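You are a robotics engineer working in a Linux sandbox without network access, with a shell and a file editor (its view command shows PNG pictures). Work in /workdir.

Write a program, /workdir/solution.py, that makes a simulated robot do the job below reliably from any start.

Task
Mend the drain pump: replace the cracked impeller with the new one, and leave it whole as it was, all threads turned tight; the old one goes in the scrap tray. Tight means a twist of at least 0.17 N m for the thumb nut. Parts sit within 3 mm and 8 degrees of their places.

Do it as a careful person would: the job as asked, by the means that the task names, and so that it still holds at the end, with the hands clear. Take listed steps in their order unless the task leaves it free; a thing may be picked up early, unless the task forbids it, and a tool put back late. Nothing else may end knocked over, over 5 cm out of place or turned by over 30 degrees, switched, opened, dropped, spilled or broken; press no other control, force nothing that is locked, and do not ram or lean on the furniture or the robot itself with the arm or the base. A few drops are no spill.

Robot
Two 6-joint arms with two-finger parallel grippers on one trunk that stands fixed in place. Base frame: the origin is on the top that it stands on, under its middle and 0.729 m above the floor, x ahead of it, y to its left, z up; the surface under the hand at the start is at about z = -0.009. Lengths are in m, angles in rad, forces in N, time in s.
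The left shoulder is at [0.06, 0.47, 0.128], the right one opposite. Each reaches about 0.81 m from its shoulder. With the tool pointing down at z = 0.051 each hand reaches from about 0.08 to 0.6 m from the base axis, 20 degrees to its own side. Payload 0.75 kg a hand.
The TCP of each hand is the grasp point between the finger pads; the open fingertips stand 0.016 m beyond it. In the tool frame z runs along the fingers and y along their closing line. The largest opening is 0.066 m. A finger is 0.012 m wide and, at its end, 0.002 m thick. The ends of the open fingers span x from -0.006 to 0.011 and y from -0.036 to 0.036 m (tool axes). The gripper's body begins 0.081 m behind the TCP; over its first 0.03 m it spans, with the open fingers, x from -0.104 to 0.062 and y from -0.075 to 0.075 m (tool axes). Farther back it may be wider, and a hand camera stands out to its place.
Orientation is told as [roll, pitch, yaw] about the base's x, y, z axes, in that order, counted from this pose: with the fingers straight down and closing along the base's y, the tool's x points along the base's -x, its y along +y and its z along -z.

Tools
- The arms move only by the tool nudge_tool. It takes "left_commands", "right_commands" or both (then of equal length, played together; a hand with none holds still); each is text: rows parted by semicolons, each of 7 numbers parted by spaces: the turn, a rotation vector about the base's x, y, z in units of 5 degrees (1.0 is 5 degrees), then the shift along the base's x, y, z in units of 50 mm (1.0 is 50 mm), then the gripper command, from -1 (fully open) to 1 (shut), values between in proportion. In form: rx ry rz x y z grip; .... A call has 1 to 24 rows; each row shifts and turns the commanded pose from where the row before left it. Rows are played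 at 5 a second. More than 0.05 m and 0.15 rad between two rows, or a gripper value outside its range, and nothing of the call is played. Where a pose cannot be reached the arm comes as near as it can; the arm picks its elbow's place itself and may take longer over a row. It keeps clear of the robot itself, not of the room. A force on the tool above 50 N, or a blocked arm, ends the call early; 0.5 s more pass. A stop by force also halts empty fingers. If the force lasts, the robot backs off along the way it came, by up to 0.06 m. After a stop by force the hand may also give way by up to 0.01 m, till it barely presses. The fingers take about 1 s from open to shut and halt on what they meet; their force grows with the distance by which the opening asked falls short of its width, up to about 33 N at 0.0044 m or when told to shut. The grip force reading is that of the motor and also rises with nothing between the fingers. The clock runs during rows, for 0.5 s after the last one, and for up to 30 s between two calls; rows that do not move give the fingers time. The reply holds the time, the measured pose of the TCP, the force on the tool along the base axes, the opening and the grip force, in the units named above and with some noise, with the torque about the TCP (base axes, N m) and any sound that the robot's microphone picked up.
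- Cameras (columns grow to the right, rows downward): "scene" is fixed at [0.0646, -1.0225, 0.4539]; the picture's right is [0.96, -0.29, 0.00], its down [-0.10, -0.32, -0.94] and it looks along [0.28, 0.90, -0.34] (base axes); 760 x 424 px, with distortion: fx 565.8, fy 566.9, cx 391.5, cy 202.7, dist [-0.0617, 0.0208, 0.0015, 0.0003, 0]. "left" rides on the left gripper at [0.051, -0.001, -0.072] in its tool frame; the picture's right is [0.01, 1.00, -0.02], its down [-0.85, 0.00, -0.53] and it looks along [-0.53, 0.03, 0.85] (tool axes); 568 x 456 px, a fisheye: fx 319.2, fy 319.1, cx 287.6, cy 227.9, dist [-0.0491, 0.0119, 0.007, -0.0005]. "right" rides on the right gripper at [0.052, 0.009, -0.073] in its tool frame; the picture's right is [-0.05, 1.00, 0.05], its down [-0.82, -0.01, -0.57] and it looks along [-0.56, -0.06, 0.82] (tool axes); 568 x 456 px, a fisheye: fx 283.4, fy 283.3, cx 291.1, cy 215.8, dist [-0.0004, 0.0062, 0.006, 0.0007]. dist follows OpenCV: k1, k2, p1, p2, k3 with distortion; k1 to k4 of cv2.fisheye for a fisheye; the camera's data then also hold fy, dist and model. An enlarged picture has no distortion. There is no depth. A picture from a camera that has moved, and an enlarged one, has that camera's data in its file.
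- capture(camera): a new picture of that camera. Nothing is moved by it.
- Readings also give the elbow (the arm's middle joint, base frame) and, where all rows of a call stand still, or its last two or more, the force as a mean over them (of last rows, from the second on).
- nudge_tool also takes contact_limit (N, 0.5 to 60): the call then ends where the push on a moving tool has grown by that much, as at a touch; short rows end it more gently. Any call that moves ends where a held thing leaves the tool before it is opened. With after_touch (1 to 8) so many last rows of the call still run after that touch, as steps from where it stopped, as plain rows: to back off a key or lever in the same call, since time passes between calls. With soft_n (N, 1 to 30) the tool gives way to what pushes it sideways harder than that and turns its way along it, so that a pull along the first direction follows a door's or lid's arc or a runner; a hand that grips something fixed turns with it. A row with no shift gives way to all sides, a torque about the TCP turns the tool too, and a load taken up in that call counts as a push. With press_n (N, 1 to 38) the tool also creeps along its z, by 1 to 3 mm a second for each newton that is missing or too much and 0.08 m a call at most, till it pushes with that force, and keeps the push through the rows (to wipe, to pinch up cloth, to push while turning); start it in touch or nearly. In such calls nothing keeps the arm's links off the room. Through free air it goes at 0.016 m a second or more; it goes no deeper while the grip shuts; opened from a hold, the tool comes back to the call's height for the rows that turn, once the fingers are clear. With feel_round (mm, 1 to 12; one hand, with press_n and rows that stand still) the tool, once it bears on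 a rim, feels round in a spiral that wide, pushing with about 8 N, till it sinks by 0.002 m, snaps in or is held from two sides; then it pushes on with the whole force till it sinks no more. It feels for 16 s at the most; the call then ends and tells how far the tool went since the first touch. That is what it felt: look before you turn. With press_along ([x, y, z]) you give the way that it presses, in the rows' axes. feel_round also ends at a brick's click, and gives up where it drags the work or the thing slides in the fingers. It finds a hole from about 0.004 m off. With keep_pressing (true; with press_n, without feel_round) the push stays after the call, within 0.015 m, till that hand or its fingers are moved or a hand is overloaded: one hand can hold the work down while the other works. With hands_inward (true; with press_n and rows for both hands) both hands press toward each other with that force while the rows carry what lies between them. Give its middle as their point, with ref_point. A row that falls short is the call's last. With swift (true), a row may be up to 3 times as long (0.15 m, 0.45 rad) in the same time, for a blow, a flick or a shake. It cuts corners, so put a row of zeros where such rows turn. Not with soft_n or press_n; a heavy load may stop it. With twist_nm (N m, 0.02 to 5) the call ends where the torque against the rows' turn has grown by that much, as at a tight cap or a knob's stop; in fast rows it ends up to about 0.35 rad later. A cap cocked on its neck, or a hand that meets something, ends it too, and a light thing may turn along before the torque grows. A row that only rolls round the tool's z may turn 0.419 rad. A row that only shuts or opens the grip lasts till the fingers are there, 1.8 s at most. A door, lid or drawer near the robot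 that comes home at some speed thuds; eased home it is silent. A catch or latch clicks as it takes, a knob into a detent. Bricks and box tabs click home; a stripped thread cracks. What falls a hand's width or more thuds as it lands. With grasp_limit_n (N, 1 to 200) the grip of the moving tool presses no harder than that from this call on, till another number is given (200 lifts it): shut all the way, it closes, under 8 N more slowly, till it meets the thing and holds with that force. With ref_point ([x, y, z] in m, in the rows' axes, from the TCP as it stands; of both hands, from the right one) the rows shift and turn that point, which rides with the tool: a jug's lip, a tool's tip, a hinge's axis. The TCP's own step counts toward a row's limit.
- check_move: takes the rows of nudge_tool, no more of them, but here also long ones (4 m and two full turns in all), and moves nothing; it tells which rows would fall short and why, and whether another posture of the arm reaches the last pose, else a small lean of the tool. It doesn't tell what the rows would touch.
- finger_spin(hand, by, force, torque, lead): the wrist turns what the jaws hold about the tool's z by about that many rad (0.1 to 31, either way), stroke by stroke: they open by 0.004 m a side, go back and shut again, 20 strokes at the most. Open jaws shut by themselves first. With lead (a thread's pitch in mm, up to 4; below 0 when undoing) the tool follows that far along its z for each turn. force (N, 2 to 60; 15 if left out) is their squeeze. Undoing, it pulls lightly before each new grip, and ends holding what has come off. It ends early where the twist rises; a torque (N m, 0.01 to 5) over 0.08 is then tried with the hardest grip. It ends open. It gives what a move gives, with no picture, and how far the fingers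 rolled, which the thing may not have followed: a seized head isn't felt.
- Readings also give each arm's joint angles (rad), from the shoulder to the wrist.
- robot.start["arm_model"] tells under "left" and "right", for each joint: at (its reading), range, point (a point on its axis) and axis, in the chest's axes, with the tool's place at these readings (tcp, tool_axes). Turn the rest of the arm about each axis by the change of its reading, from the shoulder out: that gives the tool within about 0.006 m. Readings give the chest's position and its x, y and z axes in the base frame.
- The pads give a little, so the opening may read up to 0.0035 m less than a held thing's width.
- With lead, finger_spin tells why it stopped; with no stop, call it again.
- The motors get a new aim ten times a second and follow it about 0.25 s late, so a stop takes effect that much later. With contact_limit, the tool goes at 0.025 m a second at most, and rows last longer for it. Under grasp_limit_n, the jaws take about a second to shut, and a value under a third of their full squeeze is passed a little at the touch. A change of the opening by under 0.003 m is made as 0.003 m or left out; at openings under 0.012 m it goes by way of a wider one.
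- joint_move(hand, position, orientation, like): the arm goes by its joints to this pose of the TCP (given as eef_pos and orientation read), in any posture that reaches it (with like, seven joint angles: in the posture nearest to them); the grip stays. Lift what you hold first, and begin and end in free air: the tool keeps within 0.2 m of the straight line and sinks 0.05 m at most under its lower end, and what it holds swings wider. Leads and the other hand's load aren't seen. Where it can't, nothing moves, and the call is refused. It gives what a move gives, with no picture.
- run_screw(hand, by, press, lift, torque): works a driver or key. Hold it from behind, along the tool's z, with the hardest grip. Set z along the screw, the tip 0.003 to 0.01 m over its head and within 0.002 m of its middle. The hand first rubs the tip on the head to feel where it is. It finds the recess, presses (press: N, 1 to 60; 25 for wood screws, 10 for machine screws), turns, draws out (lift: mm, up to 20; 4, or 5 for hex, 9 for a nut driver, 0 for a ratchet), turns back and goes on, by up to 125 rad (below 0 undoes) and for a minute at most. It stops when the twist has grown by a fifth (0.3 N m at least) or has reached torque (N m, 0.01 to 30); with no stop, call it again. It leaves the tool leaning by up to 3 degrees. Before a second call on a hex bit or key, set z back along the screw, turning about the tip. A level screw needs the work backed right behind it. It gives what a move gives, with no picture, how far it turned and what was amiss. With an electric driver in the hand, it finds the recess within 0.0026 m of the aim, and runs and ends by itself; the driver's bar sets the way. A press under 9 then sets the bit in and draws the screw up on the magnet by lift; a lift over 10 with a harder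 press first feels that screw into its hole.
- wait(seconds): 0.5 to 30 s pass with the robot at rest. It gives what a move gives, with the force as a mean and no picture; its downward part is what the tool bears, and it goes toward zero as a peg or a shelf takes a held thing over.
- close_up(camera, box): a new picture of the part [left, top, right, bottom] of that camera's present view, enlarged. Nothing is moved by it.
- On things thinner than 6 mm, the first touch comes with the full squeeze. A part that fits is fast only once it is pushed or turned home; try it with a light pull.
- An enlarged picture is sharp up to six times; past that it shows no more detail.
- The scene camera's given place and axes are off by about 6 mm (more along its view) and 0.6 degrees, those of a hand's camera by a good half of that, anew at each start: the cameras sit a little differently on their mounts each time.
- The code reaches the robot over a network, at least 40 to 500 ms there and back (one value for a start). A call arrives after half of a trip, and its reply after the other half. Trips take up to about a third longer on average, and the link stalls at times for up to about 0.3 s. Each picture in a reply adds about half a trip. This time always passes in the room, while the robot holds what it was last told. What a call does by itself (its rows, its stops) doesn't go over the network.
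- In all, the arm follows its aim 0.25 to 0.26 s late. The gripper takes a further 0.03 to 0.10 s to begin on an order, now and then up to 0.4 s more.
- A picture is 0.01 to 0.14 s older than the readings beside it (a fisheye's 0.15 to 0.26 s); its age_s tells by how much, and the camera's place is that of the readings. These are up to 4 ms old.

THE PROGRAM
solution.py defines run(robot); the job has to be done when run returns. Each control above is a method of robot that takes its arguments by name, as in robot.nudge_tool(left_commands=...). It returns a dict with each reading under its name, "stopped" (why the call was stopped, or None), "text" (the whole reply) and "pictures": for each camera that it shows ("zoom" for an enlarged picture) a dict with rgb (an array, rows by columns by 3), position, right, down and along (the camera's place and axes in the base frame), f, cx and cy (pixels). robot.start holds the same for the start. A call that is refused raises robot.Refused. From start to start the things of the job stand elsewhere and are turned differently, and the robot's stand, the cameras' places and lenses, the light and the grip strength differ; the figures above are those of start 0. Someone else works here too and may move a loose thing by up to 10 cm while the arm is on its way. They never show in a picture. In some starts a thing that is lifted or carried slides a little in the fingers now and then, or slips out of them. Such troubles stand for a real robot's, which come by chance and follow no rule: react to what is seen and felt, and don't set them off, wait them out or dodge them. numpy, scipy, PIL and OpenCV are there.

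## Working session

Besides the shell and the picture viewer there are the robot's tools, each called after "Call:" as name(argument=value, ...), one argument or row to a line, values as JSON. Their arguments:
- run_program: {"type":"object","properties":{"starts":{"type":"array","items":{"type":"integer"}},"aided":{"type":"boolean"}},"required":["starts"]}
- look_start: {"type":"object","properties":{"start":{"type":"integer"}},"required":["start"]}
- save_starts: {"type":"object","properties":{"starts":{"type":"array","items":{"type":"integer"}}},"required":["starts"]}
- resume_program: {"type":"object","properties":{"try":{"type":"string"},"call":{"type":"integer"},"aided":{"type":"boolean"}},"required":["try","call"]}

Start 0 reads:
clock: 0.0
left_eef_pos: [0.288, 0.0187, 0.2523]
left_orientation: [0.019, 0.012, -0.007]
left_contact_force: [-0.7, -0.8, 0.3]
left_ft_torque: [0.03, 0.01, 0.01]
left_finger_gap: 0.066
left_finger_force: 0.0
left_joint angles: [1.103, 0.747, 0.0, 0.321, 0.002, 2.098, 1.096]
left_elbow: [0.172, 0.2489, 0.3081]
right_eef_pos: [0.4026, -0.3295, 0.2539]
right_orientation: [-0.007, 0.021, 0.004]
right_contact_force: [0.3, -0.1, 1.0]
right_ft_torque: [-0.01, -0.01, -0.01]
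right_finger_gap: 0.066
right_finger_force: 0.1
right_joint angles: [0.389, 0.056, 0.0, 1.417, 0.002, 1.691, 0.386]
right_elbow: [0.1299, -0.4409, 0.4239]
chest position: [-0.0001, 0.0001, 0.128]
chest axes: [[1.0, 0.0001, 0.0], [-0.0001, 1.0, 0.0], [0.0, 0.0, 1.0]]
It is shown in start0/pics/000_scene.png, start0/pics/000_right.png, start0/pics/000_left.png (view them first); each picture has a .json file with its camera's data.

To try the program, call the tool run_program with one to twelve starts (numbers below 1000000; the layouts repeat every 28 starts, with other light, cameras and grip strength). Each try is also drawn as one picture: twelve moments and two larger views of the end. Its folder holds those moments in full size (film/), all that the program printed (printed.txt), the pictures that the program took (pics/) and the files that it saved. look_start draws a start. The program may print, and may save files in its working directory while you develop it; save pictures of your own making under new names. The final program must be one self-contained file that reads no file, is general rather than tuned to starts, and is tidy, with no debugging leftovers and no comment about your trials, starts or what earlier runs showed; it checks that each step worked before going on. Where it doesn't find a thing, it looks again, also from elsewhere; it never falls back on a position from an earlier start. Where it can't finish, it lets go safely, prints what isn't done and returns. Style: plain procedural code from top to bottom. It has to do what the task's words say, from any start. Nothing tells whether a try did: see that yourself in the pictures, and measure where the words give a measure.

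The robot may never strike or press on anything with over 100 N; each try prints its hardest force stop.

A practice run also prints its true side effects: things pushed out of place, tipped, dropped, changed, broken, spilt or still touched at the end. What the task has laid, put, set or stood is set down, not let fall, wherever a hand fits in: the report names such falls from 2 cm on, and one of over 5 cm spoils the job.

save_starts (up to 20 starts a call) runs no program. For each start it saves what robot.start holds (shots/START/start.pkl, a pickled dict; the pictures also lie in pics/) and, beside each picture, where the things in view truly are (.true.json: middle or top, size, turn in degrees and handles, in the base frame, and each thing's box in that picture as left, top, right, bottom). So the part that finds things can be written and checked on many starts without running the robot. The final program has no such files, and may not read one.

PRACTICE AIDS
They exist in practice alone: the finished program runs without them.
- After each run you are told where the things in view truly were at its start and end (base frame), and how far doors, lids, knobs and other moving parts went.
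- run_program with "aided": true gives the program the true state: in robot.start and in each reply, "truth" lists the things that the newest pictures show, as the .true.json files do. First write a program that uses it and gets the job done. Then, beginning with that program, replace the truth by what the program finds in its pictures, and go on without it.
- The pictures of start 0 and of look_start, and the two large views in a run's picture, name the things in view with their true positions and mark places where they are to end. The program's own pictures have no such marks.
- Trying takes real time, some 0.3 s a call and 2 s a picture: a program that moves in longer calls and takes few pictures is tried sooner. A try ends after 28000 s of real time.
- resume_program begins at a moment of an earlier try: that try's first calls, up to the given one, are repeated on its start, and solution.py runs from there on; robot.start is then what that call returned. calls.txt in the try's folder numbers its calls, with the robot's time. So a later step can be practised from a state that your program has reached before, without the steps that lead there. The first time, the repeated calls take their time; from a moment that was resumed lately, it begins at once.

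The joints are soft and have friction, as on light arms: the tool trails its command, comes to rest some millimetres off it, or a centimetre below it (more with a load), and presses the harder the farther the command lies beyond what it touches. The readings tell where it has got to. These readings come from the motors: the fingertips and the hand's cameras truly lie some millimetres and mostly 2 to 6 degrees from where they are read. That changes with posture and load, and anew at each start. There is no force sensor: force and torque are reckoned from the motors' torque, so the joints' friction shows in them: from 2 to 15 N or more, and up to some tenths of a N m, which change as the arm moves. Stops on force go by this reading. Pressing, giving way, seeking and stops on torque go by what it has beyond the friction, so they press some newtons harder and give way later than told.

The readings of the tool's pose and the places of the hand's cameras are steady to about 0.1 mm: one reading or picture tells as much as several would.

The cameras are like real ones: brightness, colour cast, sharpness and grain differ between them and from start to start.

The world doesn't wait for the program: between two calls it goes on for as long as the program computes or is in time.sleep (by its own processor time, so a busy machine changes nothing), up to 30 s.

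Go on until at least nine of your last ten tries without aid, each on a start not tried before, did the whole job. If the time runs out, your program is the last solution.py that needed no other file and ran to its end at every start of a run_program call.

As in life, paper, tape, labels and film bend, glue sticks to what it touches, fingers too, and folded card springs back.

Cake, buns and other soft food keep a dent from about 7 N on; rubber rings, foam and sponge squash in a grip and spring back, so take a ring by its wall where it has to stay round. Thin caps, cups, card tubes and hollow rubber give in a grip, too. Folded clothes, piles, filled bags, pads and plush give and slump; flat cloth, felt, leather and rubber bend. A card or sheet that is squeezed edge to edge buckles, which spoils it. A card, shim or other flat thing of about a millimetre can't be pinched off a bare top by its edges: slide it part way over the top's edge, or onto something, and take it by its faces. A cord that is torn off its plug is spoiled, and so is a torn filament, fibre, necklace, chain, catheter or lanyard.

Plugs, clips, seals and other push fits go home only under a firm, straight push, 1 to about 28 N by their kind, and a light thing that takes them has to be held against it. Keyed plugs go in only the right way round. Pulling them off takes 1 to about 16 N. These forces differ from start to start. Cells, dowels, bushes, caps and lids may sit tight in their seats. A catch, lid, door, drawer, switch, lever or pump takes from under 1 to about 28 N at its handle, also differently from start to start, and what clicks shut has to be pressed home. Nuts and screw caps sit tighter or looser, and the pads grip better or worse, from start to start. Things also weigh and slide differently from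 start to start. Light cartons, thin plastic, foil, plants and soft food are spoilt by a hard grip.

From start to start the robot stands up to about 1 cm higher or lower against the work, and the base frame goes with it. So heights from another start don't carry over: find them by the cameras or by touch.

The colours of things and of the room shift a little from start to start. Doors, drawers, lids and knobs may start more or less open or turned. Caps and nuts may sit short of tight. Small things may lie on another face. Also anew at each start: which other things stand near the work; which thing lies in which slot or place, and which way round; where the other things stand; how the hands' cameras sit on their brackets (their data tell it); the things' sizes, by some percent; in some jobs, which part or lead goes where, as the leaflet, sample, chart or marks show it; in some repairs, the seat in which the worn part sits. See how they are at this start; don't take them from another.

```bash
cd /workdir; ls -laR . | head -50; cat start0/pics/*.json; nproc; free -g; python3 -c "import cv2, scipy, numpy; print(cv2.__version__, scipy.__version__, numpy.__version__)"
```

```text
.:
total 16
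drwxr-xr-x  4 agent agent 4096 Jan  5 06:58 .
drwxr-xr-x 22 root  root  4096 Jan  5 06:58 ..
drwxr-xr-x  2 agent agent 4096 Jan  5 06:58 pics
drwxr-xr-x  3 agent agent 4096 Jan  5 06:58 start0

./pics:
total 8
drwxr-xr-x 2 agent agent 4096 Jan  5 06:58 .
drwxr-xr-x 4 agent agent 4096 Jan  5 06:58 ..

./start0:
total 12
drwxr-xr-x 3 agent agent 4096 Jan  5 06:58 .
drwxr-xr-x 4 agent agent 4096 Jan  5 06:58 ..
drwxr-xr-x 2 agent agent 4096 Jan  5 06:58 pics

./start0/pics:
total 1108
drwxr-xr-x 2 agent agent   4096 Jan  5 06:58 .
drwxr-xr-x 3 agent agent   4096 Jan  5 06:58 ..
-rw-r--r-- 1 agent agent    275 Jan  1  1970 000_left.json
-rw-r--r-- 1 agent agent 330604 Jan  1  1970 000_left.png
-rw-r--r-- 1 agent agent    274 Jan  1  1970 000_right.json
-rw-r--r-- 1 agent agent 342049 Jan  1  1970 000_right.png
-rw-r--r-- 1 agent agent    276 Jan  1  1970 000_scene.json
-rw-r--r-- 1 agent agent 435773 Jan  1  1970 000_scene.png
{"position": [0.2388, 0.0169, 0.3249], "right": [-0.0031, 0.9992, 0.0403], "down": [0.8573, -0.0181, 0.5144], "along": [0.5147, 0.0361, -0.8566], "f": 319.2, "cx": 287.6, "cy": 227.9, "fy": 319.1, "dist": [-0.0491, 0.0119, 0.007, -0.0005], "model": "fisheye", "age_s": 0.225}{"position": [0.3525, -0.3208, 0.3272], "right": [0.0426, 0.9976, -0.0553], "down": [0.8367, -0.0053, 0.5478], "along": [0.5461, -0.0696, -0.8348], "f": 283.4, "cx": 291.1, "cy": 215.8, "fy": 283.3, "dist": [-0.0004, 0.0062, 0.006, 0.0007], "model": "fisheye", "age_s": 0.2}{"position": [0.0646, -1.0225, 0.4539], "right": [0.9557, -0.2942, 0.0], "down": [-0.0995, -0.3233, -0.941], "along": [0.2769, 0.8994, -0.3383], "f": 565.8, "cx": 391.5, "cy": 202.7, "fy": 566.9, "dist": [-0.0617, 0.0208, 0.0015, 0.0003, 0], "model": "radial", "age_s": 0.114}2
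               total        used        free      shared  buff/cache   available
Mem:               3           0           3           0           0           3
Swap:              0           0           0
4.12.0 1.16.1 2.3.5
```

View /workdir/start0/pics/000_scene.png

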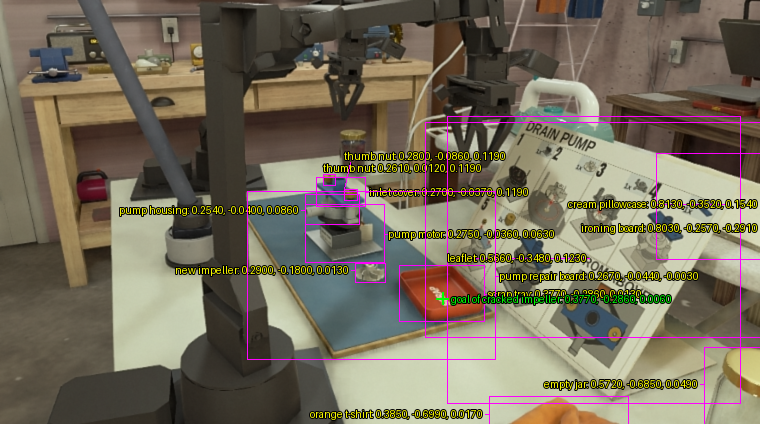

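View /workdir/start0/pics/000_right.png

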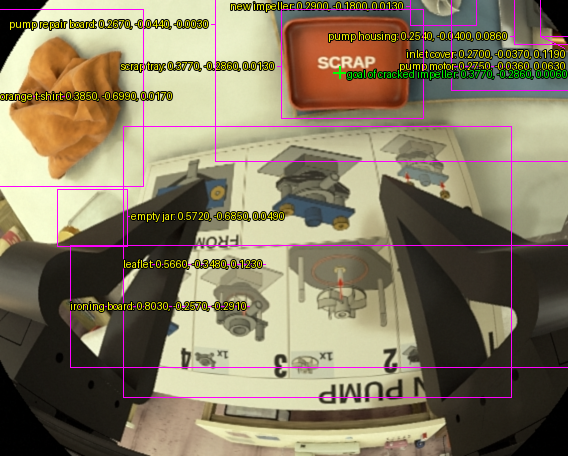

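View /workdir/start0/pics/000_left.png

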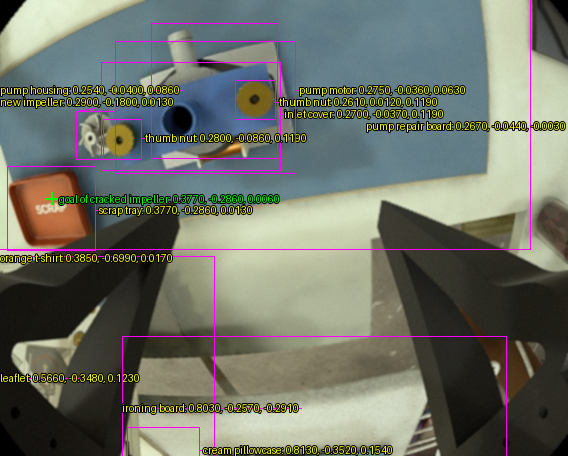

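Call:
save_starts(
  starts=[0,1,2,3,4,5,6,7,8,9,10,11,12,13,14,15,16,17,18,19],
)

```text
shots/0: start.pkl, pics/000_scene.true.json, pics/000_right.true.json, pics/000_left.true.json
shots/1: start.pkl, pics/000_scene.true.json, pics/000_right.true.json, pics/000_left.true.json
shots/2: start.pkl, pics/000_scene.true.json, pics/000_right.true.json, pics/000_left.true.json
shots/3: start.pkl, pics/000_scene.true.json, pics/000_right.true.json, pics/000_left.true.json
shots/4: start.pkl, pics/000_scene.true.json, pics/000_right.true.json, pics/000_left.true.json
shots/5: start.pkl, pics/000_scene.true.json, pics/000_right.true.json, pics/000_left.true.json
shots/6: start.pkl, pics/000_scene.true.json, pics/000_right.true.json, pics/000_left.true.json
shots/7: start.pkl, pics/000_scene.true.json, pics/000_right.true.json, pics/000_left.true.json
shots/8: start.pkl, pics/000_scene.true.json, pics/000_right.true.json, pics/000_left.true.json
shots/9: start.pkl, pics/000_scene.true.json, pics/000_right.true.json, pics/000_left.true.json
shots/10: start.pkl, pics/000_scene.true.json, pics/000_right.true.json, pics/000_left.true.json
shots/11: start.pkl, pics/000_scene.true.json, pics/000_right.true.json, pics/000_left.true.json
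shots/12: start.pkl, pics/000_scene.true.json, pics/000_right.true.json, pics/000_left.true.json
shots/13: start.pkl, pics/000_scene.true.json, pics/000_right.true.json, pics/000_left.true.json
shots/14: start.pkl, pics/000_scene.true.json, pics/000_right.true.json, pics/000_left.true.json
shots/15: start.pkl, pics/000_scene.true.json, pics/000_right.true.json, pics/000_left.true.json
shots/16: start.pkl, pics/000_scene.true.json, pics/000_right.true.json, pics/000_left.true.json
shots/17: start.pkl, pics/000_scene.true.json, pics/000_right.true.json, pics/000_left.true.json
shots/18: start.pkl, pics/000_scene.true.json, pics/000_right.true.json, pics/000_left.true.json
shots/19: start.pkl, pics/000_scene.true.json, pics/000_right.true.json, pics/000_left.true.json
```

Call:
save_starts(
  starts=[20,21,22,23,24,25,26,27],
)

```text
shots/20: start.pkl, pics/000_scene.true.json, pics/000_right.true.json, pics/000_left.true.json
shots/21: start.pkl, pics/000_scene.true.json, pics/000_right.true.json, pics/000_left.true.json
shots/22: start.pkl, pics/000_scene.true.json, pics/000_right.true.json, pics/000_left.true.json
shots/23: start.pkl, pics/000_scene.true.json, pics/000_right.true.json, pics/000_left.true.json
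shots/24: start.pkl, pics/000_scene.true.json, pics/000_right.true.json, pics/000_left.true.json
shots/25: start.pkl, pics/000_scene.true.json, pics/000_right.true.json, pics/000_left.true.json
shots/26: start.pkl, pics/000_scene.true.json, pics/000_right.true.json, pics/000_left.true.json
shots/27: start.pkl, pics/000_scene.true.json, pics/000_right.true.json, pics/000_left.true.json
```

```bash
cd /workdir; ls -R shots/0; cat shots/0/pics/000_scene.true.json; echo; python3 -c "
import pickle
d=pickle.load(open('shots/0/start.pkl','rb'))
for k,v in d.items():
    if k=='pictures':
        for c,p in v.items():
            print(c,{a:(b.shape if a=='rgb' else b) for a,b in p.items()})
    else: print(k,repr(v))
"
```

```text
shots/0:
pics
start.pkl

shots/0/pics:
000_left.json
000_left.png
000_left.true.json
000_right.json
000_right.png
000_right.true.json
000_scene.json
000_scene.png
000_scene.true.json
{"time_s": 0.0, "things": [{"name": "new impeller", "centre": [0.29, -0.18, 0.013], "size": [0.05, 0.047, 0.021], "yaw": 11.0, "tilt": 0, "foot_top_z": [0.002, 0.023], "box": [355, 263, 385, 282]}, {"name": "pump housing", "centre": [0.254, -0.04, 0.086], "size": [0.122, 0.102, 0.036], "yaw": -79.0, "tilt": 0, "foot_top_z": [0.067, 0.104], "box": [305, 194, 359, 224]}, {"name": "inlet cover", "centre": [0.27, -0.037, 0.119], "size": [0.122, 0.046, 0.031], "yaw": -79.0, "tilt": 0, "foot_top_z": [0.104, 0.134], "box": [316, 177, 365, 206]}, {"name": "thumb nut", "centre": [0.261, 0.012, 0.119], "size": [0.024, 0.024, 0.015], "yaw": -79.0, "tilt": 0, "foot_top_z": [0.111, 0.127], "box": [323, 174, 335, 185]}, {"name": "thumb nut", "centre": [0.28, -0.086, 0.119], "size": [0.024, 0.024, 0.015], "yaw": -79.0, "tilt": 0, "foot_top_z": [0.111, 0.127], "box": [344, 189, 357, 200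]}, {"name": "scrap", "top": [0.377, -0.286, 0.006], "size": [0.124, 0.094], "yaw": 91.0}, {"name": "pump motor", "centre": [0.275, -0.036, 0.063], "size": [0.143, 0.105, 0.12], "yaw": -79.0, "tilt": 0, "foot_top_z": [0.002, 0.123], "box": [305, 204, 384, 262]}, {"name": "leaflet", "centre": [0.566, -0.348, 0.123], "size": [0.42, 0.193, 0.265], "yaw": -84.0, "tilt": 0, "foot_top_z": [-0.009, 0.256], "box": [447, 116, 740, 403]}, {"name": "scrap tray", "centre": [0.377, -0.286, 0.013], "size": [0.13, 0.1, 0.022], "yaw": 91.0, "tilt": 0, "foot_top_z": [0.002, 0.024], "box": [399, 265, 484, 321]}, {"name": "pump repair board", "centre": [0.267, -0.044, -0.003], "size": [0.652, 0.266, 0.012], "yaw": -82.0, "tilt": 0, "foot_top_z": [-0.009, 0.002], "box": [247, 191, 495, 359]}, {"name": "cream pillowcase", "centre": [0.813, -0.352, 0.154], "corners": [[0.725, -0.559, 0.151], [0.969, -0.523, 0.151], [0.917, -0.158, 0.162], [0.67, -0.188, 0.151]], "top_z": 0.176, "own_corners": [[0.67, -0.188, 0.151], [0.672, -0.195, 0.153], [0.67, -0.194, 0.154], [0.677, -0.189, 0.155]], "lies_open": 0.28, "box": [656, 153, 793, 259]}, {"name": "orange t-shirt", "centre": [0.385, -0.699, 0.017], "corners": [[0.335, -0.786, 0.022], [0.496, -0.775, -0.002], [0.403, -0.586, -0.001], [0.27, -0.681, -0.004]], "top_z": 0.064, "own_corners": [[0.404, -0.704, -0.008], [0.362, -0.652, -0.008], [0.335, -0.619, -0.004], [0.461, -0.761, -0.008]], "lies_open": 0.24, "neck": [0.368, -0.586, -0.008], "box": [489, 396, 628, 430]}, {"name": "ironing board", "centre": [0.803, -0.257, -0.291], "size": [1.251, 0.38, 0.881], "yaw": -82.0, "tilt": 0, "foot_top_z": [-0.731, 0.15], "handles": [[0.619, -0.285, 0.135]], "box": [425, 122, 792, 337]}, {"name": "empty jar", "centre": [0.572, -0.685, 0.049], "size": [0.076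, 0.074, 0.116], "yaw": 53.0, "tilt": 0, "foot_top_z": [-0.009, 0.107], "box": [704, 347, 792, 427]}]}
stopped None
text 'clock: 0.0\nleft_eef_pos: [0.288, 0.0187, 0.2523]\nleft_orientation: [0.019, 0.012, -0.007]\nleft_contact_force: [-0.7, -0.8, 0.3]\nleft_ft_torque: [0.03, 0.01, 0.01]\nleft_finger_gap: 0.066\nleft_finger_force: 0.0\nleft_joint angles: [1.103, 0.747, 0.0, 0.321, 0.002, 2.098, 1.096]\nleft_elbow: [0.172, 0.2489, 0.3081]\nright_eef_pos: [0.4026, -0.3295, 0.2539]\nright_orientation: [-0.007, 0.021, 0.004]\nright_contact_force: [0.3, -0.1, 1.0]\nright_ft_torque: [-0.01, -0.01, -0.01]\nright_finger_gap: 0.066\nright_finger_force: 0.1\nright_joint angles: [0.389, 0.056, 0.0, 1.417, 0.002, 1.691, 0.386]\nright_elbow: [0.1299, -0.4409, 0.4239]\nchest position: [-0.0001, 0.0001, 0.128]\nchest axes: [[1.0, 0.0001, 0.0], [-0.0001, 1.0, 0.0], [0.0, 0.0, 1.0]]'
clock 0.0
left_eef_pos [0.288, 0.0187, 0.2523]
left_orientation [0.019, 0.012, -0.007]
left_contact_force [-0.7, -0.8, 0.3]
left_ft_torque [0.03, 0.01, 0.01]
left_finger_gap 0.066
left_finger_force 0.0
left_joint angles [1.103, 0.747, 0.0, 0.321, 0.002, 2.098, 1.096]
left_elbow [0.172, 0.2489, 0.3081]
right_eef_pos [0.4026, -0.3295, 0.2539]
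right_orientation [-0.007, 0.021, 0.004]
right_contact_force [0.3, -0.1, 1.0]
right_ft_torque [-0.01, -0.01, -0.01]
right_finger_gap 0.066
right_finger_force 0.1
right_joint angles [0.389, 0.056, 0.0, 1.417, 0.002, 1.691, 0.386]
right_elbow [0.1299, -0.4409, 0.4239]
chest position [-0.0001, 0.0001, 0.128]
chest axes [[1.0, 0.0001, 0.0], [-0.0001, 1.0, 0.0], [0.0, 0.0, 1.0]]
scene {'position': array([ 0.0646, -1.0225,  0.4539]), 'right': array([ 0.9557, -0.2942,  0.    ]), 'down': array([-0.0995, -0.3233, -0.941 ]), 'along': array([ 0.2769,  0.8994, -0.3383]), 'f': 565.8, 'cx': 391.5, 'cy': 202.7, 'fy': 566.9, 'dist': array([-0.0617,  0.0208,  0.0015,  0.0003,  0.    ]), 'model': 'radial', 'age_s': 0.114, 'rgb': (424, 760, 3)}
right {'position': array([ 0.3525, -0.3208,  0.3272]), 'right': array([ 0.0426,  0.9976, -0.0553]), 'down': array([ 0.8367, -0.0053,  0.5478]), 'along': array([ 0.5461, -0.0696, -0.8348]), 'f': 283.4, 'cx': 291.1, 'cy': 215.8, 'fy': 283.3, 'dist': array([-0.0004,  0.0062,  0.006 ,  0.0007]), 'model': 'fisheye', 'age_s': 0.2, 'rgb': (456, 568, 3)}
left {'position': array([0.2388, 0.0169, 0.3249]), 'right': array([-0.0031,  0.9992,  0.0403]), 'down': array([ 0.8573, -0.0181,  0.5144]), 'along': array([ 0.5147,  0.0361, -0.8566]), 'f': 319.2, 'cx': 287.6, 'cy': 227.9, 'fy': 319.1, 'dist': array([-0.0491,  0.0119,  0.007 , -0.0005]), 'model': 'fisheye', 'age_s': 0.225, 'rgb': (456, 568, 3)}
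arm_model {'left': {'at': [1.10287, 0.74735, 0.00017, 0.32062, 0.00192, 2.09701, 1.09554], 'range': [[-3.05433, 3.05433], [-1.81514, 1.22173], [0.0, 0.0], [0.03491, 3.10669], [-3.05433, 3.05433], [-1.8326, 2.19911], [-3.05433, 3.05433]], 'point': [[0.06, 0.47, -0.048], [0.06, 0.47, 0.0], [0.06, 0.47, 0.0], [0.1717, 0.249, 0.1796], [0.2507, 0.0926, 0.276], [0.2902, 0.0144, 0.3242], [0.289, 0.0165, 0.2195]], 'axis': [[0.0, 0.0, -1.0], [0.8925, 0.451, 0.0], [0.0, 0.0, 0.0], [0.8925, 0.451, 0.0], [-0.3952, 0.782, -0.482], [0.8929, 0.4502, -0.0017], [0.012, -0.0201, 0.9997]], 'slides': [False, False, False, False, False, False, False], 'tcp': [0.2879, 0.0184, 0.1245], 'tool_axes': [[-0.9999, 0.0075, 0.0114], [0.0077, 0.9998, 0.02], [-0.0112, 0.0201, -0.9997]]}, 'right': {'at': [0.38868, 0.0555, 0.0, 1.41686, 0.00105, 1.69175, 0.38537], 'range': [[-3.05433, 3.05433], [-1.81514, 1.22173], [0.0, 0.0], [0.03491, 3.10669], [-3.05433, 3.05433], [-1.8326, 2.19911], [-3.05433, 3.05433]], 'point': [[0.06, -0.47, -0.048], [0.06, -0.47, 0.0], [0.06, -0.47, 0.0], [0.1304, -0.4412, 0.2963], [0.3146, -0.3657, 0.3159], [0.4067, -0.328, 0.3257], [0.4045, -0.3288, 0.221]], 'axis': [[0.0, 0.0, 1.0], [-0.379, 0.9254, 0.0], [0.0, 0.0, 0.0], [-0.379, 0.9254, 0.0], [0.9209, 0.3772, 0.0982], [-0.3791, 0.9253, 0.001], [-0.0212, -0.0076, -0.9997]], 'slides': [False, False, False, False, False, False, False], 'tcp': [0.4025, -0.3295, 0.126], 'tool_axes': [[-0.9998, -0.0027, 0.0205], [-0.0028, 1.0, -0.0076], [-0.0204, -0.0076, -0.9998]]}}
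```

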